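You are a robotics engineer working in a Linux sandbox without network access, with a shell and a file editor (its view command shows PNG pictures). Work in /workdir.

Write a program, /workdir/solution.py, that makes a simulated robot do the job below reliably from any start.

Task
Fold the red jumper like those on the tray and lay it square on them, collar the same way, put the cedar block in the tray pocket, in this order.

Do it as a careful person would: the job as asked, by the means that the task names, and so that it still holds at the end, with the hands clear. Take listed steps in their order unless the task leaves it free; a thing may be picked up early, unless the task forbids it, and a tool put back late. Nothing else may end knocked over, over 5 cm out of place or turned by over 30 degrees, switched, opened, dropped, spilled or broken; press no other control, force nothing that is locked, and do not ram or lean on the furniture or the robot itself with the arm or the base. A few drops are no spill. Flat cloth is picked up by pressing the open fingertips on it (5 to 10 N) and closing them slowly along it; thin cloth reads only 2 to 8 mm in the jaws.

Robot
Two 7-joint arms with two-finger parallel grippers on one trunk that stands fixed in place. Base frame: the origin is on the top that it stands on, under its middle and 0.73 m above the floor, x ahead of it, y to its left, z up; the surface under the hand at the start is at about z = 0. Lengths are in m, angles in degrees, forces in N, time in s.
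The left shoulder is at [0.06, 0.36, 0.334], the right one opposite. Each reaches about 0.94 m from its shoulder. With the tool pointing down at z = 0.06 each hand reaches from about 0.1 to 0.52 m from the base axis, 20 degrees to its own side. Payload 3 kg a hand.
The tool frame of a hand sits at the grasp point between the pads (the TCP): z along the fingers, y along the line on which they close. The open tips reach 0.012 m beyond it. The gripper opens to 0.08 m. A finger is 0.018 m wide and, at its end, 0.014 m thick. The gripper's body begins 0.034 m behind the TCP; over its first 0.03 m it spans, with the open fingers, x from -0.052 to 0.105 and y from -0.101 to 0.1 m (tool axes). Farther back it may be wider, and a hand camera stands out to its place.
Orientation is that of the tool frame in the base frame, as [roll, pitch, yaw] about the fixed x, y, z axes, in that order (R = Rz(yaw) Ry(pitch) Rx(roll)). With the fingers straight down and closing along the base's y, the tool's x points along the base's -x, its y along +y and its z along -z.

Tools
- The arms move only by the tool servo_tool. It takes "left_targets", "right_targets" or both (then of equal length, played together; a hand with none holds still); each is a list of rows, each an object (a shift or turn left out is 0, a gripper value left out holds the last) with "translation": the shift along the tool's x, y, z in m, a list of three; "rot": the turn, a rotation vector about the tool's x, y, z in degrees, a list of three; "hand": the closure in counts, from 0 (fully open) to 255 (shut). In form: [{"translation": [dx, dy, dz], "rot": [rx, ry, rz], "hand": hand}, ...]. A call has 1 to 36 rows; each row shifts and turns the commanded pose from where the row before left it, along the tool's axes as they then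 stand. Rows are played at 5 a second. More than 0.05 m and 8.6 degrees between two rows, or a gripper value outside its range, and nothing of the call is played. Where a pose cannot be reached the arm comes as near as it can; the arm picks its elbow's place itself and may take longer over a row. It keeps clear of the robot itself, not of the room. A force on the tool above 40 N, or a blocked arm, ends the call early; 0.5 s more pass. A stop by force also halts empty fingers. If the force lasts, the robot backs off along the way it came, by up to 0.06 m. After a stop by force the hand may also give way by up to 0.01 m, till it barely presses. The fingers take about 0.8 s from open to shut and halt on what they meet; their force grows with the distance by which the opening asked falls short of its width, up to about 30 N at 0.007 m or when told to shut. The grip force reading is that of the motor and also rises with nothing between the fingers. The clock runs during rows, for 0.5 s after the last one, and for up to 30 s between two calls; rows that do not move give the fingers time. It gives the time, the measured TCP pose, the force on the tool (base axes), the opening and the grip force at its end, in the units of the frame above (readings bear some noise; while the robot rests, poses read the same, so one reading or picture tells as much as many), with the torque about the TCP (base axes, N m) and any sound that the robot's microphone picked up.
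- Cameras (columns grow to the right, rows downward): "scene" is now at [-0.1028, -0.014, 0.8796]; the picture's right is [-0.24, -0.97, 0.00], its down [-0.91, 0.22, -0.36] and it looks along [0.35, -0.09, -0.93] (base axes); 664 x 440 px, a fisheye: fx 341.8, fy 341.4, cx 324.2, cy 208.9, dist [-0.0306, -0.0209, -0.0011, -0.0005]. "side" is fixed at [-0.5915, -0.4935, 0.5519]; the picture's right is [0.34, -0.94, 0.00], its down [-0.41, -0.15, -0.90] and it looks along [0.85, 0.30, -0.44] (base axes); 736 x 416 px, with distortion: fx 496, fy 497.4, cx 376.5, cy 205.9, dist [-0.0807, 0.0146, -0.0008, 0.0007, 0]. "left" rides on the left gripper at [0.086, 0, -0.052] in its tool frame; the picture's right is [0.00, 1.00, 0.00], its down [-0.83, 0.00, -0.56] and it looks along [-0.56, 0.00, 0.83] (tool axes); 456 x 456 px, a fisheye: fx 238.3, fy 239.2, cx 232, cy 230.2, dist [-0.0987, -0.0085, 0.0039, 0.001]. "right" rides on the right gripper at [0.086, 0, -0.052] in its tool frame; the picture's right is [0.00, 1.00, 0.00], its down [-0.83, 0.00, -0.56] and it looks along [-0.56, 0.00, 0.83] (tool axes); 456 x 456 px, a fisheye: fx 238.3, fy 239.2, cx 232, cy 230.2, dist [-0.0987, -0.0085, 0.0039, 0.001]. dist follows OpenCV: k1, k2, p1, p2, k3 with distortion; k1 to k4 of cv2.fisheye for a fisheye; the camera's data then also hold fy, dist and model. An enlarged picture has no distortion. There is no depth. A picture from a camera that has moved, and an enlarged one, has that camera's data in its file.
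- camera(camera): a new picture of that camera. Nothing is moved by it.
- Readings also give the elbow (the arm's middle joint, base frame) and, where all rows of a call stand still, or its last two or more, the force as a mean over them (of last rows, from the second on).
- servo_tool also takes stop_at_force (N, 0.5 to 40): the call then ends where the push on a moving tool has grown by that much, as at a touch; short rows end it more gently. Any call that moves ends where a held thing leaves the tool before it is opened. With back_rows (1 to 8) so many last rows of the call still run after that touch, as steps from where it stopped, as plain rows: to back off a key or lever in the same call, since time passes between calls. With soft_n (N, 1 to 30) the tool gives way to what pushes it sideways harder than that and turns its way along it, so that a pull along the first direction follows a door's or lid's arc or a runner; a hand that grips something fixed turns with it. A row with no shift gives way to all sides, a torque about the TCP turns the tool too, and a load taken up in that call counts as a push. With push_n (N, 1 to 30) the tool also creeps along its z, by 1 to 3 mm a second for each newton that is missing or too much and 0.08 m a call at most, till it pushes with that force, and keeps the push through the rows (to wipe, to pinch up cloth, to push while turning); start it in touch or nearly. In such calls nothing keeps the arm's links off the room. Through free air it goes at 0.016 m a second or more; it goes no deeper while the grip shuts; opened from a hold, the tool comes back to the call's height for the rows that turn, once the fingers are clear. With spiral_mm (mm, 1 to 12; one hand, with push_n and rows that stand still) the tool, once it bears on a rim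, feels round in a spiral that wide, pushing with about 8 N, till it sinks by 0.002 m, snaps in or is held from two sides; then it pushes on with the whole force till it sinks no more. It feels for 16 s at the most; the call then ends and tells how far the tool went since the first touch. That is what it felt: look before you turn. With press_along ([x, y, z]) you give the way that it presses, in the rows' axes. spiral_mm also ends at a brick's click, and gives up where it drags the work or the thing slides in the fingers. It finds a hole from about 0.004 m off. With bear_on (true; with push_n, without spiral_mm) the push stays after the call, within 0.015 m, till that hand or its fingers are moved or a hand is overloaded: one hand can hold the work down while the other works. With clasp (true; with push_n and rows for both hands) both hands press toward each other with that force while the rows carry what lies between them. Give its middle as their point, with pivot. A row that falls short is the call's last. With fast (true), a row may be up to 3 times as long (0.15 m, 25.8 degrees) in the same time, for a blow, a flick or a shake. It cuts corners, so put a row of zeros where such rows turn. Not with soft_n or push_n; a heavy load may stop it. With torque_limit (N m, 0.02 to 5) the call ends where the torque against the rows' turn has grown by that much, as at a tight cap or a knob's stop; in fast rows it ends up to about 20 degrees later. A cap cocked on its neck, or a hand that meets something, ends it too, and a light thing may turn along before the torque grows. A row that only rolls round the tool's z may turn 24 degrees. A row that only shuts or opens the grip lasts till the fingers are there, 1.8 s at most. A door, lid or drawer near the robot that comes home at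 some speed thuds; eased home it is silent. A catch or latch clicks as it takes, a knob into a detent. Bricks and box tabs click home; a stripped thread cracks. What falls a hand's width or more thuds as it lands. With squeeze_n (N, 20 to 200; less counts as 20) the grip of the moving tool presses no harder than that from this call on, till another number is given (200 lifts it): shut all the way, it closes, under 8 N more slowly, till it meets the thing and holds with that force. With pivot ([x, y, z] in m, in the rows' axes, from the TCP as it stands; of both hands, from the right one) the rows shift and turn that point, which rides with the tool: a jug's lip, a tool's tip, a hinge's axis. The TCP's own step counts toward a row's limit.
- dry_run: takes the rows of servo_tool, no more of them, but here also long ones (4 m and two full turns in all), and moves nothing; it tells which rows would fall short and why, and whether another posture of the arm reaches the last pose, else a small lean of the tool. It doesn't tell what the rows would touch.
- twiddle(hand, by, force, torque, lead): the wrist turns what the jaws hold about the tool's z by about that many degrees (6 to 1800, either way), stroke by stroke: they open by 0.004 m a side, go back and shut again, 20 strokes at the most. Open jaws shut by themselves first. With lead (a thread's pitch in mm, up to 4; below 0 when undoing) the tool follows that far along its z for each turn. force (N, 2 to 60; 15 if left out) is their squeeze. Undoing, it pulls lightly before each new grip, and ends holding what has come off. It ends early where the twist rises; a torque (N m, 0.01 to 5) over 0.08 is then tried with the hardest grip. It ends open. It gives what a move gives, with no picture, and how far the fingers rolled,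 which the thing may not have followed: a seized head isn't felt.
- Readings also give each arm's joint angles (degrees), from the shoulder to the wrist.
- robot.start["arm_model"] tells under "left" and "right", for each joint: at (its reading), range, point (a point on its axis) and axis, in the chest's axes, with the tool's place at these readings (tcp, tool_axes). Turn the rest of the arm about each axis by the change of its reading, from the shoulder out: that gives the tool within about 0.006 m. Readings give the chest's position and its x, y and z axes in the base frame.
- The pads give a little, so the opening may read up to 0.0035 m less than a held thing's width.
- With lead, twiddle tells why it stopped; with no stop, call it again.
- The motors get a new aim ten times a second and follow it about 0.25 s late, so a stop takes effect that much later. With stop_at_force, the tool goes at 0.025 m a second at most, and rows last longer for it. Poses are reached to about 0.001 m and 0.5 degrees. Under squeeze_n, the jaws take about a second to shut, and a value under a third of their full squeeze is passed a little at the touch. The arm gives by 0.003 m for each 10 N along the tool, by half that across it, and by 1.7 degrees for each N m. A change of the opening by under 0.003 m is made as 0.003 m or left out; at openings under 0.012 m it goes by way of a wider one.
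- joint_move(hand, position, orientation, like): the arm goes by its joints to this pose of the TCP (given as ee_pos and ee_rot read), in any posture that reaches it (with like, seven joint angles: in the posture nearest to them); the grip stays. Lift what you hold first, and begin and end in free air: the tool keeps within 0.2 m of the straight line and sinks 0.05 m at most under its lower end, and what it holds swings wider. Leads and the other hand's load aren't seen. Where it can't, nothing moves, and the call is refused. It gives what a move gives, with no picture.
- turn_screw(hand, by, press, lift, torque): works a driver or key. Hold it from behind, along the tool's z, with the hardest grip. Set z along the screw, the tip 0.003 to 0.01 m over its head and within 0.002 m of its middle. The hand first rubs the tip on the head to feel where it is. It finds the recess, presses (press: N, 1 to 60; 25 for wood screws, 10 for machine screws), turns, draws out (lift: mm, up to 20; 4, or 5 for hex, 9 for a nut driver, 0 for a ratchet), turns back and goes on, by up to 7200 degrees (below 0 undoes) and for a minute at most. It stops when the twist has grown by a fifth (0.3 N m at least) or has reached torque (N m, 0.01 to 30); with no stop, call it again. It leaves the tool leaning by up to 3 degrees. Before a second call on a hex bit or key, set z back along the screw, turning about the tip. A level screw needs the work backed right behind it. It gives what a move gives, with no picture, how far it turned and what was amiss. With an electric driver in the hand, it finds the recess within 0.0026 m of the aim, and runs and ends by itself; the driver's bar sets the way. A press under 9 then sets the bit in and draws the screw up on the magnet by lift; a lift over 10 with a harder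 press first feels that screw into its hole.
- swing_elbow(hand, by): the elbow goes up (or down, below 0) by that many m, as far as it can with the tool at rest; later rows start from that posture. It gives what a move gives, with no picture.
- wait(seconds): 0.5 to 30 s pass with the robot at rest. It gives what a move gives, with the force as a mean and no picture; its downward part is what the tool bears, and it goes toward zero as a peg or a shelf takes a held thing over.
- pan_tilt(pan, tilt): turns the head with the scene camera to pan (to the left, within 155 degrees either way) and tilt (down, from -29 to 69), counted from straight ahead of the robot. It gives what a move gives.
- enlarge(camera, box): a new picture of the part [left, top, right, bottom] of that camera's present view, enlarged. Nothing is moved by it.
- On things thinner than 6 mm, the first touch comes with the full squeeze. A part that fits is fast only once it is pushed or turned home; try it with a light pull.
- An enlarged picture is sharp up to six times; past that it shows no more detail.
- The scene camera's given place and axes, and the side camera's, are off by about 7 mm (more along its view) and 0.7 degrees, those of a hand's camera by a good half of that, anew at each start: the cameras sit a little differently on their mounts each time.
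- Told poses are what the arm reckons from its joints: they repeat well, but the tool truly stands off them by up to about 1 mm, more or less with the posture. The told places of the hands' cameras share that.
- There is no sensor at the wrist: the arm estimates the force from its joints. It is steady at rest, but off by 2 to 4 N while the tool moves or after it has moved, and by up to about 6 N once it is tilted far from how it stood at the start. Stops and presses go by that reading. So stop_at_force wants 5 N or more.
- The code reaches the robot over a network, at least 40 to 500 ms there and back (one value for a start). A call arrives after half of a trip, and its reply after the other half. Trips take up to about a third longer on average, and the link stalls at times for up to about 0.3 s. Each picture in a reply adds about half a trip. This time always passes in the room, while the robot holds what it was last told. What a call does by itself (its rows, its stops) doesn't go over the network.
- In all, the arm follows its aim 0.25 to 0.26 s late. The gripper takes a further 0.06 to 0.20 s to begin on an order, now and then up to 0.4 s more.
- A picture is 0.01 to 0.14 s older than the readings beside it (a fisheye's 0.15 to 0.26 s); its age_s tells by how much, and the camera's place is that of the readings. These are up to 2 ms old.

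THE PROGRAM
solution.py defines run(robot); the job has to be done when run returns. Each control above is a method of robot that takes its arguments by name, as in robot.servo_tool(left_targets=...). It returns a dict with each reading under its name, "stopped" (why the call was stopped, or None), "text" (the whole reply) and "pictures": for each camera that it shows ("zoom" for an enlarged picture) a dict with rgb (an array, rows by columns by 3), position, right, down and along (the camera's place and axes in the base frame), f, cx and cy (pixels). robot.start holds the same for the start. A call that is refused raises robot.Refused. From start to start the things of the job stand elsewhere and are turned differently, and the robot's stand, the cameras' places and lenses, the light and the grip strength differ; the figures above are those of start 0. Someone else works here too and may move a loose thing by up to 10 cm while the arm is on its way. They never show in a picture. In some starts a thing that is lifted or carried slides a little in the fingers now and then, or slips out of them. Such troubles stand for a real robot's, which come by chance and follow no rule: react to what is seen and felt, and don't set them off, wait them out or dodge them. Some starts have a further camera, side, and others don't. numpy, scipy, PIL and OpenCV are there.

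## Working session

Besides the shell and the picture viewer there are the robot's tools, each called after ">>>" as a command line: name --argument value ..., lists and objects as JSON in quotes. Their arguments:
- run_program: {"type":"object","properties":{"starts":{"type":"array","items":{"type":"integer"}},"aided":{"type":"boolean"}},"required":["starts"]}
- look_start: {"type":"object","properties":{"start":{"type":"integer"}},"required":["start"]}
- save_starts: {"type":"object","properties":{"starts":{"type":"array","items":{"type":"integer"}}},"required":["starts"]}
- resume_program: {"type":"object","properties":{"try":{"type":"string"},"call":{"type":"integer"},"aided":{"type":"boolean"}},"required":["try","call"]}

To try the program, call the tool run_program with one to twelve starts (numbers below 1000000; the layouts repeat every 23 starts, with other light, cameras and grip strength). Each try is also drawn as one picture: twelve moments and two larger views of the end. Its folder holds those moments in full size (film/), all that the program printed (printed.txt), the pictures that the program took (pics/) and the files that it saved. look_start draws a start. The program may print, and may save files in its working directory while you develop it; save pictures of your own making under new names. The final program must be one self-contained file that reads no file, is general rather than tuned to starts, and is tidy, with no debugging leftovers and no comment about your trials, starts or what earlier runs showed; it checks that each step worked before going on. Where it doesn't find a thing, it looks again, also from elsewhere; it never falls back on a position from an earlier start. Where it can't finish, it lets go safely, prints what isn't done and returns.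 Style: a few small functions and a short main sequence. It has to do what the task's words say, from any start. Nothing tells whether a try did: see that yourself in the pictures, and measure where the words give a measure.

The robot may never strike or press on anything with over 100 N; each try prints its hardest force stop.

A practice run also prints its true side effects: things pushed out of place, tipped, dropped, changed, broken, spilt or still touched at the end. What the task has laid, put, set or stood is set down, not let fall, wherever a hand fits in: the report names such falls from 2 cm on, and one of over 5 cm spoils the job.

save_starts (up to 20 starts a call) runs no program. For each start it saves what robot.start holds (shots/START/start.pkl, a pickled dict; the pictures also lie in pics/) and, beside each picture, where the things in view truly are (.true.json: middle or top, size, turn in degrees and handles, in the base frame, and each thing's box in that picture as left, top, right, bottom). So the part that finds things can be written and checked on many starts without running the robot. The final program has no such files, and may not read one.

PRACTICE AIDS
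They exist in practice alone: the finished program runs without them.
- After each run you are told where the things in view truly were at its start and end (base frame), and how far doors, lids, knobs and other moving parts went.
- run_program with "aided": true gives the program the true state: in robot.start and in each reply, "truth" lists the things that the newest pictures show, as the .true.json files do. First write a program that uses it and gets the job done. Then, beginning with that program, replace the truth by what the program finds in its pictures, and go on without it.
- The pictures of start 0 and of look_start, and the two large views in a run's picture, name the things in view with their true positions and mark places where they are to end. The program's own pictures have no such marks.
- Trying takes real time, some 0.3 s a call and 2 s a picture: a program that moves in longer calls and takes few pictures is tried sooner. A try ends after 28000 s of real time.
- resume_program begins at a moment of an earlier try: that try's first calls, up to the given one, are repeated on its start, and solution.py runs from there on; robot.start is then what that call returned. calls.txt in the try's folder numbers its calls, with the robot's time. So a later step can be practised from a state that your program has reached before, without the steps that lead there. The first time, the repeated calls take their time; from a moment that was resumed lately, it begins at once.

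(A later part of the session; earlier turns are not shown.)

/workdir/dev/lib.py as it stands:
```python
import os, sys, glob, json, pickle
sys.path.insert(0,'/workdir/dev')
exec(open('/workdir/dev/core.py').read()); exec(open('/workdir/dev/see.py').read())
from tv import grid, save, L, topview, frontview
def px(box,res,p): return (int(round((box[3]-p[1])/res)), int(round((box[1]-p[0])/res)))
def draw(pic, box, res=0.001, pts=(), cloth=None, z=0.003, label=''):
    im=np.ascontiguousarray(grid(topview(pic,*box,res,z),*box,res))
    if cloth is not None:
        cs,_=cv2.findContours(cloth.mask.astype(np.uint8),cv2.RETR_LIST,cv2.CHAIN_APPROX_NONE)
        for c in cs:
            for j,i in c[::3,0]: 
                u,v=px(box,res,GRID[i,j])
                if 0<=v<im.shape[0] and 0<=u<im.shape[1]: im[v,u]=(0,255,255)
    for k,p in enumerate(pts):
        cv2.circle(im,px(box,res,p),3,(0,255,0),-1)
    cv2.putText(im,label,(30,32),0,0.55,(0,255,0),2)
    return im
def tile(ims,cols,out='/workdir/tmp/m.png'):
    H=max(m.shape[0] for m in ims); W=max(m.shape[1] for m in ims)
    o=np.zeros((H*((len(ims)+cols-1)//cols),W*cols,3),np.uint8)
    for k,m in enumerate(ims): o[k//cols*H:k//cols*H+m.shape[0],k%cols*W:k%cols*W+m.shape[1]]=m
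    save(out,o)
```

```bash
cd /workdir; cat fin/c_job.py; cat fin/make.py
```

```text
def pinch(b, spots, width, floor=0.0, rows=6, steps=1, force=7):
    """Press the open fingertips on the cloth and close them along it."""
    for hand, p in spots.items():
        b.go(hand, p + 0.09 * UP)
    if DRY:  #dbg
        b.move({h: [p + UP * (0.07 if p[1] > 0.45 and p[0] < 0.42 else 0.01)] for h, p in spots.items()}, opening=width)  #dbg
        return b.fingers(list(spots), 0)  #dbg
    for again in (0, 1):
        b.move({h: [p] for h, p in spots.items()}, opening=width)
        b.play({h: [{"translation": [0, 0, 0]}] * (rows + 3 * again) for h in spots}, push_n=force)
        for part in np.linspace(1, 0, steps + 1)[1:-1]:
            b.play({h: [{"hand": counts(width * part)}] + [{"translation": [0, 0, 0]}] * 4 for h in spots}, push_n=force)
        bare = {h: b.at(h)[2] < floor + 0.0138 - 0.0008 * again for h in spots}
        closing = [{"hand": counts(width * part)} for part in np.array([0.6, 0.3, 0]) / steps]
        if not b.play({h: [{"translation": [0, 0, -0.003 * bare[h]]}] + closing for h in spots}):
            b.fingers(list(spots), 0)
        spots = {h: p for h, p in spots.items() if not b.has_cloth(h)}
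        if not spots:
            return
        log('MISSED', list(spots))  #dbg
        b.move({h: [p + 0.03 * UP] for h, p in spots.items()}, opening=width)
    raise Trouble("the fingers didn't catch the cloth")


def pair(b, middle, z, half, side, liked=(0, 0), yaws=None):
    """Poses of both hands at either side of a place, with one lean that is in reach of both."""
    leans = np.mgrid[-55:56:2.5, -40:41:2.5].reshape(2, -1).T
    if DRY: z = max(z, 0.09)  #dbg
    yaws = yaws or {h: heading(side) - 180 * (h == NEAR) for h in HANDS}
    poses = {h: pose(middle + SIDE[h] * half * side, z, yaws[h], -10 * SIDE[h] * side) for h in HANDS}
    cost = np.linalg.norm(leans - liked, axis=1) + 1e4 * sum(b.strain(h, p, leans + p[4:]) for h, p in poses.items())
    return {h: p + np.r_[0, 0, 0, 0, leans[np.argmin(cost)]] for h, p in poses.items()}


def hanging_place(table):
    return np.array([min(0.44, table.edge - 0.06), np.clip(table.rim + 0.18, 0.2, 0.33)])


def take_end(b, near, way=None):
    """Pinch an end of the jumper with the near hand, and tell by how much the hand is turned from the sleeve's way."""
    def find(pic):
        cloth = Cloth(pic, 0.005)
        return cloth.cuff(way or (0, 1)) if way or np.ptp(cloth.points[:, 1]) > 0.45 else cloth.tip()
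    b.tag = 'heap'  #dbg
    (first, _), (xy, inward) = [search(b, NEAR, near, find, 0.45, yaw) for yaw in (-90, 90)]
    log('end', first, xy, inward, b.truth()['own_corners'][:2, :2].ravel() if b.truth() else '')  #dbg
    if np.linalg.norm(first - xy) < 0.03:
        xy = (first + xy) / 2
    floor = PILE_TOP * (b.ground(xy) == PILE_TOP)
    pinch(b, {NEAR: b.stance(NEAR, xy, floor + 0.019, inward)}, 0.045, floor)
    return b.aim[NEAR][3] - inward


def trail(b, table, yaw):
    """Hang the jumper up and lower it sideways, so that its lowest end trails on the table; tells where that end is."""
    (x, y), here = hanging_place(table), b.aim[NEAR]
    first = np.clip(here[3], -130, 140)
    b.go(FAR, HOME[FAR])
    b.move({NEAR: [pose(0.8 * here[:2] + 0.2 * np.array([x, 0.52]), max(here[2], 0.25), first),
                   pose((x + 0.04, 0.52), 0.62, (yaw + first) / 2), pose((x, y - 0.08), HANG_HEIGHT, yaw)]}, rest=3)
    b.shot('hangscene', [x, y, 0.35], 0.3)  #dbg
    if b.truth(): log('hang yaw', yaw, 'neck off', wrap(heading(b.truth()['neck'][:2] - b.at(NEAR)[:2]) - (-10 if table.ahead > 0 else 190)), 'length', HANG_HEIGHT - b.truth()['own_corners'][:2, 2].min(), 'held', b.truth()['own_corners'][:2, 2].argmax())  #dbg
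    b.move({NEAR: [pose((x, y + dy), z, yaw) for dy, z in ((-0.04, 0.73), (0.08, 0.71), (0.41, 0.42))]}, speed=0.18)
    b.go(FAR, view((x - 0.02, y - 0.08), 0.3, 90, 5))
    b.tag = 'trail'  #dbg
    if DRY: return np.array([x, y - 0.03]), 90  #dbg
    expect(b.has_cloth(NEAR), "the jumper slipped out")
    return Cloth(b.snap(FAR), 0.008).cuff((0, -1))


def take_both_cuffs(b, table, yaw):
    """If the jumper hangs short, the near hand takes its lowest end instead; twice, so that its front stays outward."""
    x, y = hanging_place(table)
    for swaps in range(5):
        xy, inward = trail(b, table, yaw)
        log('cuff', xy, 'beyond', xy[1] - y, inward)  #dbg
        if xy[1] < y + 0.1 and swaps % 2 == 0:
            return pinch(b, {FAR: b.stance(FAR, xy, 0.019, inward, [0])}, 0.05)
        b.move({NEAR: [pose((x - 0.15, y + 0.42), 0.06, yaw)]})
        b.let_go([NEAR])
        take_end(b, xy, (0, -1))
    raise Trouble("no cuff was found")


def spread(b, table):
    """Stretch the jumper between its cuffs and lay it down doubled; the near hand keeps its hold."""
    (x, y), yaw = hanging_place(table), b.aim[NEAR][3]
    middle = max(table.rim + 0.2, 0.38 if table.ahead > 0 else 0.2)
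    first, last = (0.23, table.edge - 0.095) if table.ahead > 0 else (table.edge + 0.08, table.edge - 0.24)

    def both(part, z, half, lean=0):
        xy = {h: np.array([first + part * (last - first), middle + SIDE[h] * half]) for h in HANDS}
        if DRY: z = max(z, 0.09)  #dbg
        return {h: pose(xy[h], max(z, table.ground(xy[h]) + 0.04), yaw if h == NEAR else 90, (lean, 10 * (h == FAR))) for h in HANDS}
    b.move({NEAR: [pose((x, y + 0.41), 0.42, yaw), pose((x - 0.02, middle + 0.31), 0.4, yaw)],
            FAR: [pose((x, y - 0.1), 0.25, 90, (0, 15)), pose((x - 0.02, middle - 0.31), 0.4, 90, (0, 20))]})
    b.together(both(0, 0.34, 0.315))
    b.tr()  #dbg
    b.feel(both(0, 0.34, 0.385), 0.015)
    half = (b.at(NEAR)[1] - b.at(FAR)[1]) / 2 - 0.006
    log('taut', half); b.tr(); b.shot('T', [first, middle, 0.22])  #dbg
    if DRY: half = 0.35  #dbg
    else:  #dbg
      \expect(all(map(b.has_cloth, HANDS)), "a cuff slipped out")
    lean = 30 * (table.ahead > 0)
    b.together(both(0.07, 0.25, half), both(0.7, 0.105, half, 0.6 * lean), both(1, 0.045, half, lean), speed=0.15)
    b.tr()  #dbg
    down, pile = both(0.87, 0.025, half - 0.008), table.pile()
    if table.on_pile(down[FAR][:2], 0.05):
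        down[FAR][:3] = (*pile.at(*np.clip(pile.of(down[FAR][:2]), (-0.025, -0.01), (0.025, 0.01))), PILE_TOP + 0.04)
    b.together({h: p - 0.015 * UP for h, p in down.items()}, speed=0.12)
    b.let_go([FAR], 0.035)
    return Frame((last - 0.04 * table.ahead, middle), (-table.ahead, 0))


def lay_out(b, table):
    """Get the jumper to lie flat and doubled, sleeves out, with its lower half on top."""
    yaw = 30 * table.ahead - 90 + take_end(b, (0.25, 0.6))
    if WRONG: yaw += 180  #dbg
    for turn in (0, 40, 180, 220)[:TRIES]:  #dbg
    #for turn in (0, 40, 180, 220):
        try:
            take_both_cuffs(b, table, np.clip(wrap(yaw + turn + 19) - 19, -130, 92))
            f = spread(b, table)
            b.go(FAR, view(f.at(-0.16, 0.09), 0.34, 90, -10))
            b.tag = 'Tlay'  #dbg
            if DRY: b.let_go([NEAR], 0.035); return f, 0.2, 0.25  #dbg
            cloth = Cloth(b.snap(FAR))
            f, lengths, hem = cloth.body(f)
            creases = cloth.creases(f, 0.1, lengths.min() - 0.04)
            log('Tlay', f.origin, 'turn', f.turn, 'lengths', lengths, 'hem', hem, 'creases', float(creases), 'neck', f.of(b.truth()['neck'][:2]) if b.truth() else ''); b.shot('Tzoom', [*f.at(0, 0.1), 0], 0.17, FAR)  #dbg
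            expect(lengths.min() > 0.175 and np.ptp(lengths) < 0.012 and 0.235 < hem < 0.285, "the jumper didn't lie flat")
            if b.truth(): expect(b.truth()['neck'][2] < 0.0028, 'neck on top (truth)')  #dbg
            b.let_go([NEAR], 0.035)
            return f, lengths.mean(), hem
        except Trouble as trouble:
            log('TROUBLE', traceback.format_exc()[-300:])  #dbg
            if not b.has_cloth(NEAR):
                raise
            print(f"Hanging the jumper up again: {trouble}")
            if b.width(FAR) < 0.02:
                b.let_go([FAR])
    raise Trouble("the jumper wouldn't lie flat")


def level_hem(b, f, length, hem):
    """Lift the hem and lay it just short of the collar, so that the body is folded in half."""
    half = hem / 2 - 0.017
    spots = {NEAR: b.stance(NEAR, f.at(half, length - 0.012), 0.019, f.turn - 90, (0, 180)),
             FAR: b.stance(FAR, f.at(-half, length - 0.012), 0.019, f.turn + 90, [0])}
    spots[FAR][4:] = 12 * toward(spots[FAR][3])
    b.go(FAR, spots[FAR] + 0.09 * UP)
    pinch(b, spots, 0.044)

    def both(v, z):
        return pair(b, b.inside(f.at(0, v)), z, half + 0.002, f.side, yaws={h: spots[h][3] for h in HANDS})
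    b.together(both(0.11, 0.14), both(0.03, 0.19), both(-0.02, 0.205), both(-0.06, 0.145), speed=0.13)
    b.tr(); b.shot('open', [*f.at(0, 0.07), 0], 0.22)  #dbg
    b.together(both(0.03, 0.125), both(0.095, 0.07), both(0.122, 0.026), speed=0.13)
    b.let_go(HANDS)
    b.tag = 'hem'  #dbg
    if DRY: search(b, NEAR, f.at(0, 0.06), Cloth); return Frame(f.at(0, -0.035), f.along), 0.175  #dbg
    cloth = search(b, NEAR, f.at(0, 0.06), Cloth)
    f, lengths, hem = cloth.body(f)
    log('hem', f.origin, 'turn', f.turn, 'lengths', lengths, 'hem', hem, 'creases', float(cloth.creases(f, 0.09, 0.12)), 'neck', f.of(b.truth()['neck'][:2]) if b.truth() else '', 'caps', f.of(b.truth()['own_corners'][2:, :2]).ravel() if b.truth() else '')  #dbg
    expect(0.14 < lengths.mean() < 0.195 and np.ptp(lengths) < 0.02, "the body isn't folded in half")
    return f, lengths.mean()


def fold_sleeve(b, table, f, s):
    """Draw a sleeve across the body, which turns that side in with it, and leave its cuff beside the collar."""
    hand, yaw, xy = FAR if s < 0 and table.ahead < 0 else NEAR, 90 if s < 0 else -90 * table.ahead, f.at(s * 0.34, 0.05)
    level = table.ground(xy) + 0.008
    b.tag = 'cuffview'  #dbg
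    if DRY: search(b, hand, xy, Cloth, level + 0.3, yaw); xy, inward = (table.pile().at(0.025, 0.01), 100) if s < 0 and table.ahead < 0 else (f.at(s * 0.36, 0.03), -90 * s)  #dbg
    else:  #dbg
      \xy, inward = search(b, hand, xy, lambda pic: Cloth(pic, level).cuff(s * f.side), level + 0.3, yaw)
    floor = PILE_TOP * table.on_pile(xy)
    log('cuff', hand, xy, f.of(xy), inward, floor)  #dbg
    pinch(b, {hand: b.stance(hand, xy, floor + 0.019, yaw + wrap(2 * (inward - yaw)) / 2, [0])}, 0.05, floor)
    if b.truth(): b.tr()  #dbg
    yaw = b.aim[hand][3]
    turn = np.clip(yaw + 120 * s * table.ahead, *((-180, 85) if hand == NEAR else (-40, 250))) - yaw

    def at(u, v, z, part):
        xy = b.inside(f.at(s * u, v))
        cramped = (xy[1] > 0.1 and xy[0] < 0.3) * min(1, z / 0.15 + 0.7 * (v < 0))
        if DRY: z = max(z, 0.09)  #dbg
        p = b.eased(hand, pose(xy, z, yaw + part * turn, (cramped * (-35 if hand == FAR else -50), 0)))
        p[:3] -= 0.012 * rotation(p)[:, 2]
        return p
    slack = 0.014 if s < 0 else 0.035 * (table.ahead < 0)
    b.move({hand: [at(0.26, -0.015, 0.13 - slack / 2, 0.25), at(0.1, -0.025, 0.205 - slack, 0.55), at(-0.065, -0.03, 0.18 - slack, 0.7)]}, speed=0.15)
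    b.tr(); b.shot('peel', [*f.at(0, 0.07), 0], 0.22)  #dbg
    b.move({hand: [at(-0.08, 0.03, 0.105, 0.8), at(-0.068, 0.1, 0.06, 1), at(-0.055, 0.135, 0.022, 1)]}, speed=0.12)
    b.tr()  #dbg
    if not DRY:  #dbg
      \expect(b.has_cloth(hand), "a cuff slipped out")
    b.let_go([hand])


def lay_on_pile(b, table, f, length):
    """Take the bundle by its collar end with both hands and turn it over onto the pile."""
    b.tag = 'two'  #dbg
    cloth = search(b, NEAR, f.at(0, 0.09), lambda pic: Cloth(pic, 0.012))
    if DRY: sides, top = np.array([-0.09, 0.09]), 0.175  #dbg
    else:  #dbg
      \u, v = f.of(cloth.points).T
      \sides = span(u[(v > 0.07) & (v < 0.12)])
      \top = min(np.mean([span(v[np.abs(u - at) < 0.015])[1] for at in (-0.06, 0.06)]), length + 0.008)
      \log('package', top, sides, np.ptp(sides), 'ends', span(u[v < 0.04]), span(u[v > 0.12]), 'v', span(v))  #dbg
    half, bite, inset, lean, steps = 0.065, 0.06, 0.022, 3, 1
    if VAR == 1: steps = 3  #dbg
    if VAR == 2: bite, inset, lean, steps = 0.07, 0.003, 3, 3  #dbg
    if table.ahead < 0: bite, inset, lean, steps = (0.07, 0.055, 0.07)[VAR], 0.003, 8, (3, 3, 1)[VAR]  #dbg
    free = top - inset - bite
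    spots = pair(b, f.at(sides.mean(), free + bite / 2), 0.028, half, f.side, 10 * f.side - lean * f.along)
    pinch(b, spots, bite, rows=10, steps=steps, force=9)
    b.together(*[pair(b, f.at(sides.mean(), free + v), z, half, f.side, (-12, 8)) for v, z in ((0.005, 0.1), (-0.035, 0.2), (-0.015, 0.27))], speed=0.13)
    b.tr(); b.shot('carry', camera='side')  #dbg
    pile = table.pile()

    def at(v, z, lean):
        xy = pile.at(0, v)
        return pair(b, xy, PILE_TOP + z, half, pile.side, -pile.along * max(lean, min((0.22 - xy[0]) * 400, 45)) * (table.ahead > 0))
    end = free - top / 2 + 0.003
    b.together(at(0.04 * table.ahead - 0.04, 0.21, 15), at(-0.095, free + 0.04, 25), speed=0.15, rest=2)
    b.tr(); b.shot('over', camera='side'); b.shot('overscene', [*pile.origin, 0.1], 0.17)  #dbg
    b.together(at(-0.095, free + 0.008, 25), at(-0.06, free, 25), at(end - 0.025, 0.072, 25), at(end, 0.043, 25), speed=0.1)
    b.tr(); b.shot('down', camera='side')  #dbg
    b.fingers(HANDS, 0.035)
    b.shot('opened', camera='side')  #dbg
    b.together(at(end + 0.01, 0.052, 20), at(end + 0.07, 0.05, 10), at(end + 0.08, 0.14, 10), speed=0.1)
    b.move({h: [pose((0.36, pile.origin[1] + 0.2 * SIDE[h]), 0.26, -70 * SIDE[h])] for h in HANDS})


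def check_pile(b, table):
    """See that the jumper has the pile's size and lies square on it."""
    b.tag = 'final'  #dbg
    table.tray, cloth = search(b, FAR, (max(table.pile().origin[0], 0.25), table.pile().origin[1]), lambda pic: (find_tray(pic), Cloth(pic, PILE_TOP + 0.012)))
    edges = np.array([span(c) for c in table.pile().of(cloth.points).T])
    off = edges - np.outer(table.size / 2, (-1, 1))
    fill = len(cloth.points) * CELL ** 2 / np.ptp(edges, axis=1).prod()
    log('FINAL size', np.ptp(edges, axis=1), 'pile', table.size, 'off', off.ravel(), 'fill', fill, 'truth', table.pile().of(b.truth()['corners'][:, :2]).ravel() if b.truth() else ''); b.shot('finalzoom', [*table.pile().origin, 0.07], 0.14, FAR); b.shot('end', camera='side')  #dbg


def save(b, table, tag, f, length):  #dbg
    T = {**vars(table), 'tray': (table.tray.origin, table.tray.along)}  #dbg
    pickle.dump(dict(T=T, f=(f.origin, f.along), length=length, aim=b.aim, n=b.n, side=b.mirror[1], wall=b.wall, free=b.free, now={k: v for k, v in b.now.items() if k != 'pictures'}, start={k: b.robot.start[k] for k in ('arm_model', 'chest position')}, cams=list(b.robot.start['pictures'])), open(f'state_{tag}_{b.n}.pk', 'wb'))  #dbg
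#dbg
def resumed(robot):  #dbg
    S = pickle.load(open('/workdir/runs/' + RESUME, 'rb'))  #dbg
    robot.start.update({**S['now'], **S['start'], **robot.start, 'pictures': dict.fromkeys(S['cams'])})  #dbg
    b = Arms(robot); b.face(int(S['side'])); b.aim, b.n, b.wall, b.free = S['aim'], S['n'], S['wall'], S['free']  #dbg
    table = Table.__new__(Table); vars(table).update(S['T']); table.tray = Frame(*S['T']['tray']); b.ground = table.ground; f = Frame(*S['f'])  #dbg
    b.shot('scene')  #dbg
    try:  #dbg
        if 'state_hem' in RESUME:  #dbg
            for s in (-1, 1): fold_sleeve(b, table, f, s)  #dbg
        lay_on_pile(b, table, f, S['length']); check_pile(b, table)  #dbg
    except Trouble: log('GAVE UP', traceback.format_exc()[-600:])  #dbg
#dbg
def put_jumper(b, table):
    f, length, hem = lay_out(b, table)
    f, length = level_hem(b, f, length, hem)
    save(b, table, 'hem', f, length)  #dbg
    for s in (-1, 1):
        fold_sleeve(b, table, f, s)
    save(b, table, 'two', f, length)  #dbg
    lay_on_pile(b, table, f, length)
    check_pile(b, table)


def first_in_reach(b, hand, poses, above):
    """The first of the poses that the hand can come down to from this far above, and leave again."""
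    for p in poses:
        if b.clear(hand, p, p[None, 4:], -0.008)[0] and b.reaches(hand, [p + above * UP, p, p + above * UP, b.aim[hand]]):
            log('chosen', hand, p)  #dbg
            return p
    raise Trouble(f"the {b.name[hand]} hand can't get there with the block")


def look_for_block(b, table, near):
    b.tag = 'blockview'  #dbg
    return search(b, FAR, near, lambda pic: find_block(pic, table))


def take_block(b, table, hand, block, skews, leans):
    """Grip the block, by its sides (skew 0) or its ends (90), and lift it; tells how the hand leans to keep it level."""
    b.go(other(hand), AWAY[other(hand)])
    entry = b.eased(hand, pose((max(block[0], 0.27), block[1]), 0.2, heading(b.outward(hand, (0.4, block[1])))))
    b.go(hand, entry)
    grips = [(2 * min(abs(skew), abs(skew - 90) + 12) + lean + 2 * abs(tip) + 0.1 * abs(yaw - entry[3]), yaw, lean, tip)
             for skew in skews for yaw in block[3] + skew + np.array([-360, -180, 0, 180]) if abs(yaw - entry[3]) < 115
             for lean in leans for tip in (0, 10, -10)[:len(leans)]]
    p = first_in_reach(b, hand, [pose(block, block[2], yaw, tip * toward(yaw + 90) - lean * toward(yaw))
                                 for _, yaw, lean, tip in sorted(grips)], 0.06)
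    b.move({hand: [p + 0.06 * UP]}, opening=0.08)
    b.tag = 'block'  #dbg
    with suppress(Trouble):
        block = find_block(b.snap(hand), table)
    if b.truth('cedar block'): log('block true', b.truth('cedar block')['centre'], b.truth('cedar block')['yaw'])  #dbg
    expect(np.linalg.norm(block[:3] - p[:3]) < 0.02, "the block isn't where it was")
    for aside in (0, 0.005, -0.005):
        p[:2] = block[:2] + aside * toward(p[3] + 90)
        b.move({hand: [p + 0.025 * UP]})
        if b.feel({hand: p}) or b.at(hand)[2] < p[2] + 0.004:
            b.fingers([hand], 0)
            expect(b.width(hand) > 0.015, "the fingers missed the block")
            b.move({hand: [p + 0.06 * UP, entry]}, speed=0.18)
            return -p[4:] @ toward(p[3])
        b.move({hand: [b.aim[hand] + 0.015 * UP]})
    raise Trouble("the fingers landed on the block")


def set_block(b, hand, places):
    """Carry the block to the first of the poses that is in reach, lower it till it stands, and let go."""
    p = first_in_reach(b, hand, places, 0.14)
    b.move({hand: [p + 0.14 * UP, p + 0.035 * UP]}, speed=0.18)
    expect(b.width(hand) > 0.015, "the block slipped out")
    b.feel({hand: p - 0.002 * UP})
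    expect(b.at(hand)[2] < p[2] + 0.008, "the block didn't come down all the way")
    b.let_go([hand], min(b.width(hand) + 0.025, 0.08), 0.14)
    b.go(hand, HOME[hand])


def park_block(b, table, block=None):
    """Move the block out of the jumper's way, to where it is easy to take by its ends."""
    block = look_for_block(b, table, (0.27, 0.05)) if block is None else block
    hand = NEAR if block[1] > min(0, 0.15 - 1.3 * block[0]) else FAR
    lean = take_block(b, table, hand, block, (0, 15, -15, 30, -30, 40, -40, 90), range(0, 45, 5))
    yaws = b.aim[hand][3] + np.array([0, 30, -30, 60, -60, 90, -90, 120])
    set_block(b, hand, [pose(table.park, BLOCK_GRIP, yaw, -lean * toward(yaw)) for yaw in yaws])


def pocket_block(b, table):
    """Take the block by its ends, set it down in the tray's pocket and see that it lies there."""
    block = look_for_block(b, table, table.park)
    if table.in_pocket(block[:2]):
        return
    if np.linalg.norm(block[:2] - table.park) > 0.04:
        park_block(b, table, block)
        block = look_for_block(b, table, table.park)
    hand = FAR if table.ahead > 0 else NEAR
    take_block(b, table, hand, block, [90], [0])
    yaw = wrap(heading(table.tray.along) + 90 * SIDE[hand]) - 90 * SIDE[hand]
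    set_block(b, hand, [pose(table.tray.at(u, 0), BLOCK_GRIP + POCKET_FLOOR, yaw + turn) for turn in (0, 12, -12) for u in (0, -0.04, 0.04)])
    expect(table.in_pocket(look_for_block(b, table, b.inside(table.tray.origin))[:2]), "the block isn't in the pocket")


def face_jumper(b):
    """Turn to the side that the jumper lies on; the side that the hands start on is searched first."""
    side = 1 if b.at(NEAR)[1] + b.at(FAR)[1] > 0 else -1
    b.tag = 'side'  #dbg
    try:
        b.face(side)
        search(b, NEAR, (0.3, 0.6), Cloth)
    except Trouble:
        b.face(-side)
        search(b, NEAR, (0.3, 0.6), Cloth)


def attempt(b, times, step, *arguments):
    for left in reversed(range(times)):
        try:
            return step(b, *arguments)
        except Trouble as trouble:
            log('TROUBLE', traceback.format_exc()[-400:])  #dbg
            b.put_down()
            if not left:
                raise


def run(robot):
    if RESUME: return resumed(robot)  #dbg
    b = Arms(robot)
    try:
        face_jumper(b)
        b.call("pan_tilt", pan=0, tilt=60)
        b.tag = 'tray'  #dbg
        table = search(b, FAR, (0.27, 0), Table)
        log('table', table.edge, 'rim', table.rim, 'pile', table.pile().origin, table.pile().along, table.size)  #dbg
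        b.wall, b.ground = table.edge + 0.008 if table.edge > 0.55 else np.inf, table.ground
        b.free = {NEAR: (0.33, table.rim + 0.22), FAR: table.park}
        b.reach = FULL_REACH
        attempt(b, 4, park_block, table)
        b.reach = EASY_REACH
        b.call('pan_tilt', pan=b.mirror[1] * 35, tilt=60); b.shot('scene')  #dbg
        if JUMPER:  #dbg
          \attempt(b, 1, put_jumper, table)
        table.top, b.reach = PILE_TOP + 0.04, FULL_REACH
        if not BLOCKS: return  #dbg
        b.call('pan_tilt', pan=0, tilt=60)  #dbg
        attempt(b, 4, pocket_block, table)
    except Trouble as trouble:
        log('GAVE UP', traceback.format_exc()[-600:]); b.shot('end', camera='side'); b.shot('end')  #dbg
        print(f"Not done: {trouble}")
# make.py [final] [NAME=VALUE ...]: lines ending in #dbg are dropped for the final; a line whose indent ends in "  \" belongs to a #dbg branch above it
import sys,re
src=''.join(open(f'/workdir/fin/{n}.py').read() for n in ('a_arms','b_see','c_job'))
final='final' in sys.argv
out=[]
for l in src.split('\n'):
    m=re.match(r'^( *)  \\(.*)$',l)
    if l.rstrip().endswith('#dbg') and final: continue
    if m: l=m.group(1)+('' if final else '    ')+m.group(2)
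    out.append(l)
src='\n'.join(out)
if not final:
    flags=dict(SURVEY='False',DRY='False',WRONG='False',JUMPER='True',BLOCKS='True',RESUME='None',VAR='K%3',TRIES='4'); flags.update(a.split('=',1) for a in sys.argv[1:] if '=' in a)
    src=src.replace("K = START // 23  #dbg","K = START // 23  #dbg\n"+'\n'.join(f'{k} = {v}' for k,v in flags.items()))
compile(src,'solution.py','exec')
open('/workdir/tmp/prog.py' if 'tmp' in sys.argv else '/workdir/solution.py','w').write(src)
print(len(out),'lines')
```

```bash
cd /workdir; python3 fin/make.py BLOCKS=False TRIES=2; mkdir -p fin_029; cp fin/*.py fin_029/
```

```text
937 lines
```

>>> run_program --starts '[0,24,51,76,101,129,87,2,26,54,84,109]' --aided true

```text
start 0: the program ran to its end; ended at 272 s after 149 calls; force stops 1, the hardest at 40 N; side effects: none; picture: runs/029_start0/film.png
truly, at the start (base frame, m): red jumper middle [0.144, -0.689, 0.023], its own corners (two of the hem, then the upper outer ends) [[0.121, -0.622, 0.003], [0.22, -0.787, 0.003], [0.138, -0.76, 0.035], [0.118, -0.665, 0.001]], the middle of its top edge [0.207, -0.698, 0.004], 19% lying open; cedar block middle [0.006, -0.122, 0.011], turned 39.0 degrees; tray pocket top [0.372, -0.019, 0.006], turned -111.0 degrees; knitwear tray middle [0.259, 0.025, 0.015], turned -111.0 degrees
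truly, at the end (base frame, m): red jumper middle [0.198, 0.058, 0.075], its own corners (two of the hem, then the upper outer ends) [[0.2, -0.019, 0.085], [0.289, 0.06, 0.066], [0.235, -0.029, 0.064], [0.252, 0.076, 0.073]], the middle of its top edge [0.204, 0.053, 0.091], 19% lying open; cedar block middle [0.383, 0.224, 0.011], turned -55.0 degrees; tray pocket top [0.365, -0.018, 0.006], turned -111.0 degrees; folded grey jumper middle [0.196, 0.042, 0.044], turned -110.0 degrees; folded cream jumper middle [0.201, 0.046, 0.019], turned -113.0 degrees; knitwear tray middle [0.252, 0.026, 0.015], turned -111.0 degrees

start 24: the program ran to its end; ended at 368 s after 154 calls; force stops 0; side effects: none; picture: runs/029_start24/film.png
truly, at the start (base frame, m): red jumper middle [0.163, -0.692, 0.023], its own corners (two of the hem, then the upper outer ends) [[0.114, -0.642, 0.003], [0.275, -0.747, 0.003], [0.189, -0.759, 0.035], [0.13, -0.682, 0.001]], the middle of its top edge [0.224, -0.673, 0.004], 19% lying open; cedar block middle [0.013, -0.156, 0.011], turned 9.0 degrees; tray pocket top [0.369, 0.094, 0.006], turned -90.0 degrees
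truly, at the end (base frame, m): red jumper middle [0.174, 0.109, 0.073], its own corners (two of the hem, then the upper outer ends) [[0.245, 0.043, 0.074], [0.25, 0.146, 0.078], [0.231, 0.044, 0.058], [0.219, 0.14, 0.076]], the middle of its top edge [0.256, 0.091, 0.074], 21% lying open; cedar block middle [0.379, 0.331, 0.011], turned -30.0 degrees; tray pocket top [0.369, 0.094, 0.006], turned -90.0 degrees; folded grey jumper middle [0.19, 0.09, 0.044], turned -89.0 degrees; folded cream jumper middle [0.196, 0.098, 0.019], turned -92.0 degrees; knitwear tray middle [0.248, 0.095, 0.015], turned -90.0 degrees

start 51: the program ran to its end; ended at 291 s after 140 calls; force stops 0; side effects: none; picture: runs/029_start51/film.png
truly, at the start (base frame, m): red jumper middle [0.126, -0.657, 0.023], its own corners (two of the hem, then the upper outer ends) [[0.093, -0.595, 0.003], [0.217, -0.742, 0.003], [0.131, -0.729, 0.035], [0.097, -0.638, 0.001]], the middle of its top edge [0.189, -0.656, 0.004], 19% lying open; cedar block middle [0.004, -0.183, 0.011], turned 82.0 degrees; tray pocket top [0.383, -0.029, 0.006], turned -93.0 degrees; knitwear tray middle [0.262, -0.023, 0.015], turned -93.0 degrees; folded grey jumper middle [0.204, -0.025, 0.044], turned -92.0 degrees; folded cream jumper middle [0.213, -0.017, 0.019], turned -95.0 degrees
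truly, at the end (base frame, m): red jumper middle [0.188, -0.018, 0.072], its own corners (two of the hem, then the upper outer ends) [[0.265, -0.074, 0.066], [0.277, 0.036, 0.075], [0.25, -0.068, 0.058], [0.238, 0.026, 0.067]], the middle of its top edge [0.241, -0.033, 0.089], 21% lying open; cedar block middle [0.384, 0.205, 0.011], turned 27.0 degrees; tray pocket top [0.379, -0.029, 0.006], turned -93.0 degrees; folded grey jumper middle [0.2, -0.025, 0.044], turned -92.0 degrees; folded cream jumper middle [0.208, -0.018, 0.019], turned -94.0 degrees; knitwear tray middle [0.258, -0.023, 0.015], turned -93.0 degrees

start 76: the program ran to its end; ended at 282 s after 142 calls; force stops 0; side effects: none; picture: runs/029_start76/film.png
truly, at the start (base frame, m): red jumper middle [0.14, -0.67, 0.023], its own corners (two of the hem, then the upper outer ends) [[0.121, -0.602, 0.003], [0.212, -0.772, 0.003], [0.131, -0.741, 0.035], [0.116, -0.645, 0.001]], the middle of its top edge [0.203, -0.682, 0.004], 19% lying open; cedar block middle [-0.001, -0.14, 0.011], turned -92.0 degrees; tray pocket top [0.368, -0.014, 0.006], turned -92.0 degrees; knitwear tray middle [0.247, -0.008, 0.015], turned -92.0 degrees
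truly, at the end (base frame, m): red jumper middle [0.172, -0.006, 0.071], its own corners (two of the hem, then the upper outer ends) [[0.234, -0.074, 0.072], [0.264, 0.039, 0.069], [0.206, -0.09, 0.06], [0.216, 0.032, 0.067]], the middle of its top edge [0.253, -0.022, 0.075], 23% lying open; cedar block middle [0.383, 0.216, 0.011], turned -148.0 degrees; tray pocket top [0.368, -0.014, 0.006], turned -92.0 degrees; folded grey jumper middle [0.189, -0.011, 0.044], turned -91.0 degrees; folded cream jumper middle [0.197, -0.004, 0.019], turned -94.0 degrees; knitwear tray middle [0.247, -0.008, 0.015], turned -92.0 degrees

start 101: the program ran to its end; ended at 276 s after 141 calls; force stops 1, the hardest at 40 N; side effects: none; picture: runs/029_start101/film.png
truly, at the start (base frame, m): red jumper middle [0.181, -0.647, 0.023], its own corners (two of the hem, then the upper outer ends) [[0.169, -0.578, 0.003], [0.24, -0.756, 0.003], [0.163, -0.717, 0.035], [0.159, -0.62, 0.001]], the middle of its top edge [0.241, -0.666, 0.004], 19% lying open; cedar block middle [0.031, -0.15, 0.011], turned 177.0 degrees; tray pocket top [0.35, 0.006, 0.006], turned -91.0 degrees; knitwear tray middle [0.229, 0.007, 0.015], turned -91.0 degrees
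truly, at the end (base frame, m): red jumper middle [0.161, 0.021, 0.072], its own corners (two of the hem, then the upper outer ends) [[0.22, -0.028, 0.079], [0.256, 0.064, 0.063], [0.221, -0.034, 0.058], [0.197, 0.051, 0.068]], the middle of its top edge [0.245, 0.019, 0.071], 21% lying open; cedar block middle [0.376, 0.244, 0.011], turned 122.0 degrees; tray pocket top [0.35, 0.006, 0.006], turned -91.0 degrees; folded grey jumper middle [0.171, 0.002, 0.044], turned -89.0 degrees; folded cream jumper middle [0.177, 0.01, 0.019], turned -92.0 degrees; knitwear tray middle [0.229, 0.007, 0.015], turned -91.0 degrees

start 129: the program ran to its end; ended at 268 s after 135 calls; force stops 1, the hardest at 40 N; side effects: none; picture: runs/029_start129/film.png
truly, at the start (base frame, m): red jumper middle [0.149, -0.587, 0.023], its own corners (two of the hem, then the upper outer ends) [[0.107, -0.531, 0.003], [0.252, -0.657, 0.003], [0.165, -0.657, 0.035], [0.118, -0.573, 0.001]], the middle of its top edge [0.212, -0.576, 0.004], 19% lying open; cedar block middle [0.034, -0.174, 0.011], turned -56.0 degrees; tray pocket top [0.396, -0.024, 0.006], turned -78.0 degrees; knitwear tray middle [0.278, -0.05, 0.015], turned -78.0 degrees; folded grey jumper middle [0.222, -0.067, 0.044], turned -77.0 degrees; folded cream jumper middle [0.223, -0.046, 0.019], turned -79.0 degrees
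truly, at the end (base frame, m): red jumper middle [0.209, -0.053, 0.074], its own corners (two of the hem, then the upper outer ends) [[0.277, -0.101, 0.091], [0.293, 0.006, 0.069], [0.268, -0.115, 0.058], [0.241, -0.014, 0.071]], the middle of its top edge [0.273, -0.052, 0.086], 20% lying open; cedar block middle [0.381, 0.209, 0.011], turned -152.0 degrees; tray pocket top [0.388, -0.026, 0.006], turned -78.0 degrees; folded grey jumper middle [0.215, -0.068, 0.044], turned -77.0 degrees; folded cream jumper middle [0.216, -0.047, 0.019], turned -79.0 degrees; knitwear tray middle [0.27, -0.051, 0.015], turned -78.0 degrees

start 87: the program ran to its end; ended at 315 s after 132 calls; force stops 0; side effects: none; picture: runs/029_start87/film.png
truly, at the start (base frame, m): red jumper middle [0.098, -0.665, 0.023], its own corners (two of the hem, then the upper outer ends) [[0.056, -0.609, 0.003], [0.201, -0.735, 0.003], [0.114, -0.735, 0.035], [0.067, -0.651, 0.001]], the middle of its top edge [0.161, -0.654, 0.004], 19% lying open; cedar block middle [0.013, -0.188, 0.011], turned -63.0 degrees; tray pocket top [0.368, 0.154, 0.006], turned -69.0 degrees
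truly, at the end (base frame, m): red jumper middle [0.173, 0.105, 0.074], its own corners (two of the hem, then the upper outer ends) [[0.253, 0.076, 0.08], [0.223, 0.171, 0.079], [0.262, 0.07, 0.062], [0.184, 0.14, 0.068]], the middle of its top edge [0.239, 0.135, 0.079], 20% lying open; cedar block middle [0.377, 0.352, 0.011], turned 146.0 degrees; tray pocket top [0.368, 0.154, 0.006], turned -69.0 degrees; folded grey jumper middle [0.201, 0.085, 0.044], turned -68.0 degrees; folded cream jumper middle [0.201, 0.105, 0.019], turned -71.0 degrees; knitwear tray middle [0.254, 0.111, 0.015], turned -69.0 degrees

start 2: the program ran to its end; ended at 263 s after 126 calls; force stops 0; side effects: none; picture: runs/029_start2/film.png
truly, at the start (base frame, m): red jumper middle [0.268, 0.689, 0.023], its own corners (two of the hem, then the upper outer ends) [[0.296, 0.624, 0.003], [0.183, 0.78, 0.003], [0.268, 0.76, 0.035], [0.296, 0.668, 0.001]], the middle of its top edge [0.204, 0.692, 0.004], 18% lying open; cedar block middle [0.408, 0.178, 0.011], turned -119.0 degrees; tray pocket top [0.141, -0.059, 0.006], turned 96.0 degrees; folded grey jumper middle [0.319, -0.034, 0.044], turned 98.0 degrees; folded cream jumper middle [0.317, -0.048, 0.019], turned 95.0 degrees
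truly, at the end (base frame, m): red jumper middle [0.313, -0.036, 0.073], its own corners (two of the hem, then the upper outer ends) [[0.235, 0.003, 0.07], [0.239, -0.115, 0.071], [0.241, -0.008, 0.059], [0.281, -0.06, 0.066]], the middle of its top edge [0.239, -0.039, 0.065], 20% lying open; cedar block middle [0.373, -0.266, 0.011], turned 151.0 degrees; tray pocket top [0.141, -0.059, 0.006], turned 96.0 degrees; folded grey jumper middle [0.318, -0.034, 0.044], turned 97.0 degrees; folded cream jumper middle [0.315, -0.048, 0.019], turned 95.0 degrees; knitwear tray middle [0.262, -0.046, 0.015], turned 96.0 degrees

start 26: the program ran to its end; ended at 277 s after 122 calls; force stops 0; side effects: none; picture: runs/029_start26/film.png
truly, at the start (base frame, m): red jumper middle [0.287, 0.67, 0.023], its own corners (two of the hem, then the upper outer ends) [[0.311, 0.604, 0.003], [0.208, 0.766, 0.003], [0.291, 0.741, 0.035], [0.313, 0.647, 0.001]], the middle of its top edge [0.223, 0.677, 0.004], 19% lying open; cedar block middle [0.371, 0.134, 0.011], turned 21.0 degrees; tray pocket top [0.12, -0.032, 0.006], turned 83.0 degrees; folded grey jumper middle [0.299, -0.048, 0.044], turned 84.0 degrees; folded cream jumper middle [0.291, -0.055, 0.019], turned 82.0 degrees; knitwear tray middle [0.241, -0.046, 0.015], turned 83.0 degrees
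truly, at the end (base frame, m): red jumper middle [0.285, -0.055, 0.074], its own corners (two of the hem, then the upper outer ends) [[0.225, -0.006, 0.078], [0.197, -0.104, 0.059], [0.219, -0.014, 0.064], [0.249, -0.079, 0.068]], the middle of its top edge [0.209, -0.044, 0.064], 19% lying open; cedar block middle [0.382, -0.297, 0.011], turned -33.0 degrees; tray pocket top [0.12, -0.032, 0.006], turned 83.0 degrees; folded grey jumper middle [0.299, -0.048, 0.044], turned 84.0 degrees; folded cream jumper middle [0.291, -0.055, 0.019], turned 82.0 degrees; knitwear tray middle [0.241, -0.046, 0.015], turned 83.0 degrees

start 54: the program ran to its end; ended at 273 s after 126 calls; force stops 0; side effects: none; picture: runs/029_start54/film.png
truly, at the start (base frame, m): red jumper middle [0.258, 0.582, 0.023], its own corners (two of the hem, then the upper outer ends) [[0.291, 0.521, 0.003], [0.166, 0.667, 0.003], [0.252, 0.654, 0.035], [0.287, 0.564, 0.001]], the middle of its top edge [0.194, 0.581, 0.004], 19% lying open; cedar block middle [0.339, 0.055, 0.011], turned 35.0 degrees; tray pocket top [0.112, -0.125, 0.006], turned 88.0 degrees; folded grey jumper middle [0.291, -0.126, 0.044], turned 89.0 degrees; folded cream jumper middle [0.284, -0.133, 0.019], turned 87.0 degrees
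truly, at the end (base frame, m): red jumper middle [0.288, -0.137, 0.072], its own corners (two of the hem, then the upper outer ends) [[0.241, -0.06, 0.062], [0.197, -0.197, 0.052], [0.22, -0.052, 0.059], [0.239, -0.183, 0.066]], the middle of its top edge [0.211, -0.121, 0.075], 21% lying open; cedar block middle [0.365, -0.35, 0.011], turned -42.0 degrees; tray pocket top [0.112, -0.125, 0.006], turned 88.0 degrees; folded grey jumper middle [0.302, -0.115, 0.044], turned 91.0 degrees; folded cream jumper middle [0.296, -0.126, 0.019], turned 88.0 degrees; knitwear tray middle [0.234, -0.129, 0.015], turned 88.0 degrees

start 84: the program ran to its end; ended at 362 s after 176 calls; force stops 1, the hardest at 40 N; side effects: none; picture: runs/029_start84/film.png
truly, at the start (base frame, m): red jumper middle [0.232, 0.616, 0.023], its own corners (two of the hem, then the upper outer ends) [[0.242, 0.547, 0.003], [0.173, 0.726, 0.003], [0.25, 0.686, 0.035], [0.253, 0.589, 0.001]], the middle of its top edge [0.171, 0.636, 0.004], 19% lying open; cedar block middle [0.373, 0.129, 0.011], turned -94.0 degrees; tray pocket top [0.139, -0.088, 0.006], turned 100.0 degrees; folded grey jumper middle [0.315, -0.053, 0.044], turned 101.0 degrees; folded cream jumper middle [0.313, -0.072, 0.019], turned 98.0 degrees; knitwear tray middle [0.258, -0.068, 0.015], turned 100.0 degrees
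truly, at the end (base frame, m): red jumper middle [0.336, -0.041, 0.073], its own corners (two of the hem, then the upper outer ends) [[0.262, 0.017, 0.072], [0.331, 0.046, 0.023], [0.27, 0.027, 0.06], [0.349, -0.165, 0.05]], the middle of its top edge [0.316, -0.056, 0.085], 24% lying open; cedar block middle [0.373, -0.279, 0.011], turned -23.0 degrees; tray pocket top [0.139, -0.088, 0.006], turned 100.0 degrees; folded grey jumper middle [0.314, -0.053, 0.044], turned 101.0 degrees; folded cream jumper middle [0.313, -0.072, 0.019], turned 98.0 degrees; knitwear tray middle [0.258, -0.068, 0.015], turned 100.0 degrees

start 109: the program ran to its end; ended at 253 s after 127 calls; force stops 1, the hardest at 40 N; side effects: none; picture: runs/029_start109/film.png
truly, at the start (base frame, m): red jumper middle [0.273, 0.594, 0.023], its own corners (two of the hem, then the upper outer ends) [[0.309, 0.534, 0.003], [0.177, 0.674, 0.003], [0.264, 0.665, 0.035], [0.303, 0.577, 0.001]], the middle of its top edge [0.209, 0.59, 0.004], 19% lying open; cedar block middle [0.378, 0.134, 0.011], turned -15.0 degrees; tray pocket top [0.157, -0.036, 0.006], turned 88.0 degrees; folded grey jumper middle [0.337, -0.038, 0.044], turned 89.0 degrees; folded cream jumper middle [0.329, -0.045, 0.019], turned 86.0 degrees; knitwear tray middle [0.279, -0.041, 0.015], turned 88.0 degrees
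truly, at the end (base frame, m): red jumper middle [0.323, -0.028, 0.075], its own corners (two of the hem, then the upper outer ends) [[0.245, 0.017, 0.074], [0.234, -0.116, 0.073], [0.258, 0.009, 0.058], [0.296, -0.024, 0.075]], the middle of its top edge [0.254, -0.047, 0.084], 19% lying open; cedar block middle [0.374, -0.267, 0.011], turned -33.0 degrees; tray pocket top [0.157, -0.036, 0.006], turned 88.0 degrees; folded grey jumper middle [0.339, -0.037, 0.044], turned 89.0 degrees; folded cream jumper middle [0.33, -0.045, 0.019], turned 86.0 degrees; knitwear tray middle [0.279, -0.041, 0.015], turned 88.0 degrees
```

```bash
cd /workdir; for s in 0 24 51 76 101 129 87 2 26 54 84 109; do echo "== $s"; grep -E "^(Tlay|hem|package|FINAL|MISSED)|Trouble:" runs/029_start$s/log.txt | cut -c1-260; done; python3 dev/raw.py 029 finalzoom 400 4
```

```text
== 0
Tlay [0.509 0.396] turn 2.322 lengths [0.213 0.21 ] hem 0.254 creases 0.028 neck [-0.011  0.14 ]
hem [0.534 0.397] turn 1.813 lengths [0.179 0.173] hem 0.26 creases 0.026 neck [-0.014  0.171] caps [ 0.148  0.127 -0.173  0.115]
package 0.173 [-0.104  0.088] 0.192 ends [-0.104  0.086] [-0.101  0.087] v [-0.001  0.176]
FINAL size [0.191 0.15 ] pile [0.175 0.186] off [-0.018 -0.002  0.014 -0.021] fill 0.879 truth [ 0.058 -0.079  0.076  0.055 -0.082  0.061 -0.107 -0.066]
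== 24
<run_path>.Trouble: the fingers missed the block
Tlay [0.505 0.387] turn -0.956 lengths [0.21  0.208] hem 0.256 creases 0.024 neck [0.007 0.147]
hem [0.527 0.388] turn -2.469 lengths [0.184 0.176] hem 0.261 creases 0.023 neck [0.001 0.18 ] caps [ 0.159  0.13  -0.159  0.126]
package 0.176 [-0.095  0.09 ] 0.184 ends [-0.1    0.091] [-0.091  0.086] v [-0.003  0.18 ]
FINAL size [0.196 0.171] pile [0.18  0.191] off [-0.015  0.001 -0.007 -0.026] fill 0.896 truth [ 0.044 -0.1    0.093  0.042 -0.084  0.065 -0.104 -0.085]
== 51
Tlay [0.498 0.39 ] turn 0.0 lengths [0.21  0.206] hem 0.256 creases 0.03 neck [-0.004  0.144]
hem [0.521 0.379] turn -1.003 lengths [0.175 0.176] hem 0.258 creases 0.03 neck [0.004 0.174] caps [ 0.163  0.127 -0.156  0.123]
package 0.174 [-0.1    0.088] 0.188 ends [-0.103  0.091] [-0.095  0.087] v [0.002 0.177]
FINAL size [0.194 0.174] pile [0.18  0.186] off [-0.022 -0.008 -0.004 -0.016] fill 0.888 truth [ 0.067 -0.092  0.073  0.066 -0.091  0.071 -0.117 -0.072]
== 76
Tlay [0.498 0.401] turn 2.186 lengths [0.213 0.208] hem 0.255 creases 0.027 neck [-0.014  0.138]
hem [0.524 0.392] turn 1.937 lengths [0.176 0.173] hem 0.262 creases 0.025 neck [-0.006  0.169] caps [ 0.155  0.123 -0.167  0.117]
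package 0.173 [-0.1    0.089] 0.189 ends [-0.101  0.09 ] [-0.097  0.095] v [0.001 0.176]
FINAL size [0.198 0.194] pile [0.177 0.186] off [-0.019  0.002 -0.02  -0.011] fill 0.854 truth [ 0.053 -0.107  0.091  0.053 -0.085  0.091 -0.114 -0.082]
== 101
Tlay [0.497 0.392] turn 2.659 lengths [0.216 0.209] hem 0.255 creases 0.024 neck [-0.003  0.138]
hem [0.529 0.401] turn 1.332 lengths [0.176 0.169] hem 0.26 creases 0.023 neck [-0.014  0.175] caps [ 0.147  0.132 -0.174  0.119]
package 0.173 [-0.095  0.085] 0.18 ends [-0.094  0.088] [-0.091  0.082] v [-0.003  0.174]
FINAL size [0.181 0.181] pile [0.18  0.192] off [-0.018 -0.017 -0.003 -0.014] fill 0.929 truth [ 0.062 -0.08   0.064  0.074 -0.084  0.082 -0.1   -0.079]
== 129
Tlay [0.488 0.386] turn 1.97 lengths [0.212 0.21 ] hem 0.256 creases 0.029 neck [-0.005  0.143]
hem [0.512 0.387] turn -0.0 lengths [0.17  0.164] hem 0.263 creases 0.024 neck [-0.012  0.173] caps [ 0.149  0.131 -0.169  0.111]
package 0.164 [-0.099  0.085] 0.184 ends [-0.101  0.081] [-0.095  0.087] v [-0.004  0.168]
FINAL size [0.196 0.178] pile [0.182 0.186] off [-0.017 -0.003  0.007 -0.001] fill 0.8 truth [ 0.049 -0.079  0.092  0.055 -0.07   0.092 -0.11  -0.061]
== 87
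Tlay [0.472 0.382] turn 2.563 lengths [0.219 0.212] hem 0.258 creases 0.023 neck [-0.004  0.134]
hem [0.506 0.395] turn 0.05 lengths [0.176 0.172] hem 0.266 creases 0.02 neck [-0.023  0.174] caps [ 0.14   0.135 -0.181  0.111]
package 0.173 [-0.101  0.081] 0.182 ends [-0.105  0.083] [-0.097  0.077] v [-0.01   0.176]
FINAL size [0.18 0.16] pile [0.181 0.187] off [-0.027 -0.028 -0.008 -0.035] fill 0.954 truth [-0.098 -0.076  0.058 -0.073  0.058  0.056 -0.093  0.072]
== 2
Tlay [0.253 0.297] turn -0.971 lengths [0.202 0.202] hem 0.248 creases 0.024 neck [-0.003  0.136]
hem [0.218 0.287] turn -0.0 lengths [0.181 0.178] hem 0.262 creases 0.02 neck [0.005 0.177] caps [ 0.165  0.131 -0.155  0.129]
package 0.179 [-0.091  0.087] 0.178 ends [-0.089  0.085] [-0.084  0.083] v [-0.004  0.178]
FINAL size [0.169 0.163] pile [0.169 0.178] off [-0.003 -0.003  0.018  0.004] fill 0.955 truth [-0.084 -0.07   0.071 -0.057  0.083  0.096 -0.072  0.101]
== 26
Tlay [0.246 0.285] turn -1.911 lengths [0.204 0.206] hem 0.25 creases 0.024 neck [-0.005  0.137]
hem [0.205 0.273] turn -0.957 lengths [0.178 0.176] hem 0.258 creases 0.026 neck [0.005 0.184] caps [ 0.164  0.137 -0.155  0.137]
package 0.173 [-0.086  0.088] 0.174 ends [-0.089  0.089] [-0.081  0.087] v [-0.004  0.176]
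FINAL size [0.167 0.175] pile [0.171 0.179] off [-0.081 -0.084  0.106  0.102] fill 0.896 truth [-0.138  0.186  0.006  0.174 -0.002  0.033 -0.165  0.024]
== 54
Tlay [0.212 0.2  ] turn 0.0 lengths [0.208 0.208] hem 0.256 creases 0.023 neck [-0.006  0.143]
hem [0.171 0.188] turn 0.955 lengths [0.185 0.182] hem 0.258 creases 0.025 neck [0.002 0.192] caps [ 0.163  0.144 -0.158  0.142]
package 0.181 [-0.097  0.098] 0.195 ends [-0.099  0.095] [-0.095  0.097] v [0.001 0.182]
FINAL size [0.191 0.161] pile [0.176 0.182] off [-0.009  0.006  0.016 -0.006] fill 0.912 truth [ 0.064 -0.055  0.089  0.075 -0.068  0.104 -0.101 -0.061]
== 84
<run_path>.Trouble: the fingers missed the block
Tlay [0.221 0.29 ] turn -2.796 lengths [0.218 0.214] hem 0.243 creases 0.032 neck [-0.004  0.12 ]
hem [0.2  0.29] turn 0.037 lengths [0.156 0.158] hem 0.266 creases 0.024 neck [-0.011  0.15 ] caps [ 0.143  0.114 -0.165  0.094]
package 0.157 [-0.121  0.091] 0.212 ends [-0.111  0.089] [-0.123  0.095] v [-0.002  0.156]
FINAL size [0.222 0.162] pile [0.173 0.181] off [-0.032  0.018 -0.011 -0.03 ] fill 0.877 truth [-0.099 -0.091  0.092 -0.072  0.112  0.056 -0.121  0.027]
== 109
Tlay [0.246 0.284] turn 0.0 lengths [0.204 0.204] hem 0.252 creases 0.02 neck [-0.009  0.149]
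hem [0.223 0.277] turn 0.955 lengths [0.176 0.176] hem 0.262 creases 0.025 neck [-0.004  0.176] caps [ 0.157  0.131 -0.162  0.124]
package 0.171 [-0.087  0.085] 0.173 ends [-0.075  0.081] [-0.081  0.085] v [-0.012  0.172]
FINAL size [0.166 0.162] pile [0.171 0.181] off [ 0.004 -0.001  0.022  0.003] fill 0.918 truth [ 0.074 -0.071  0.081  0.079 -0.089  0.102 -0.067 -0.059]
12
```

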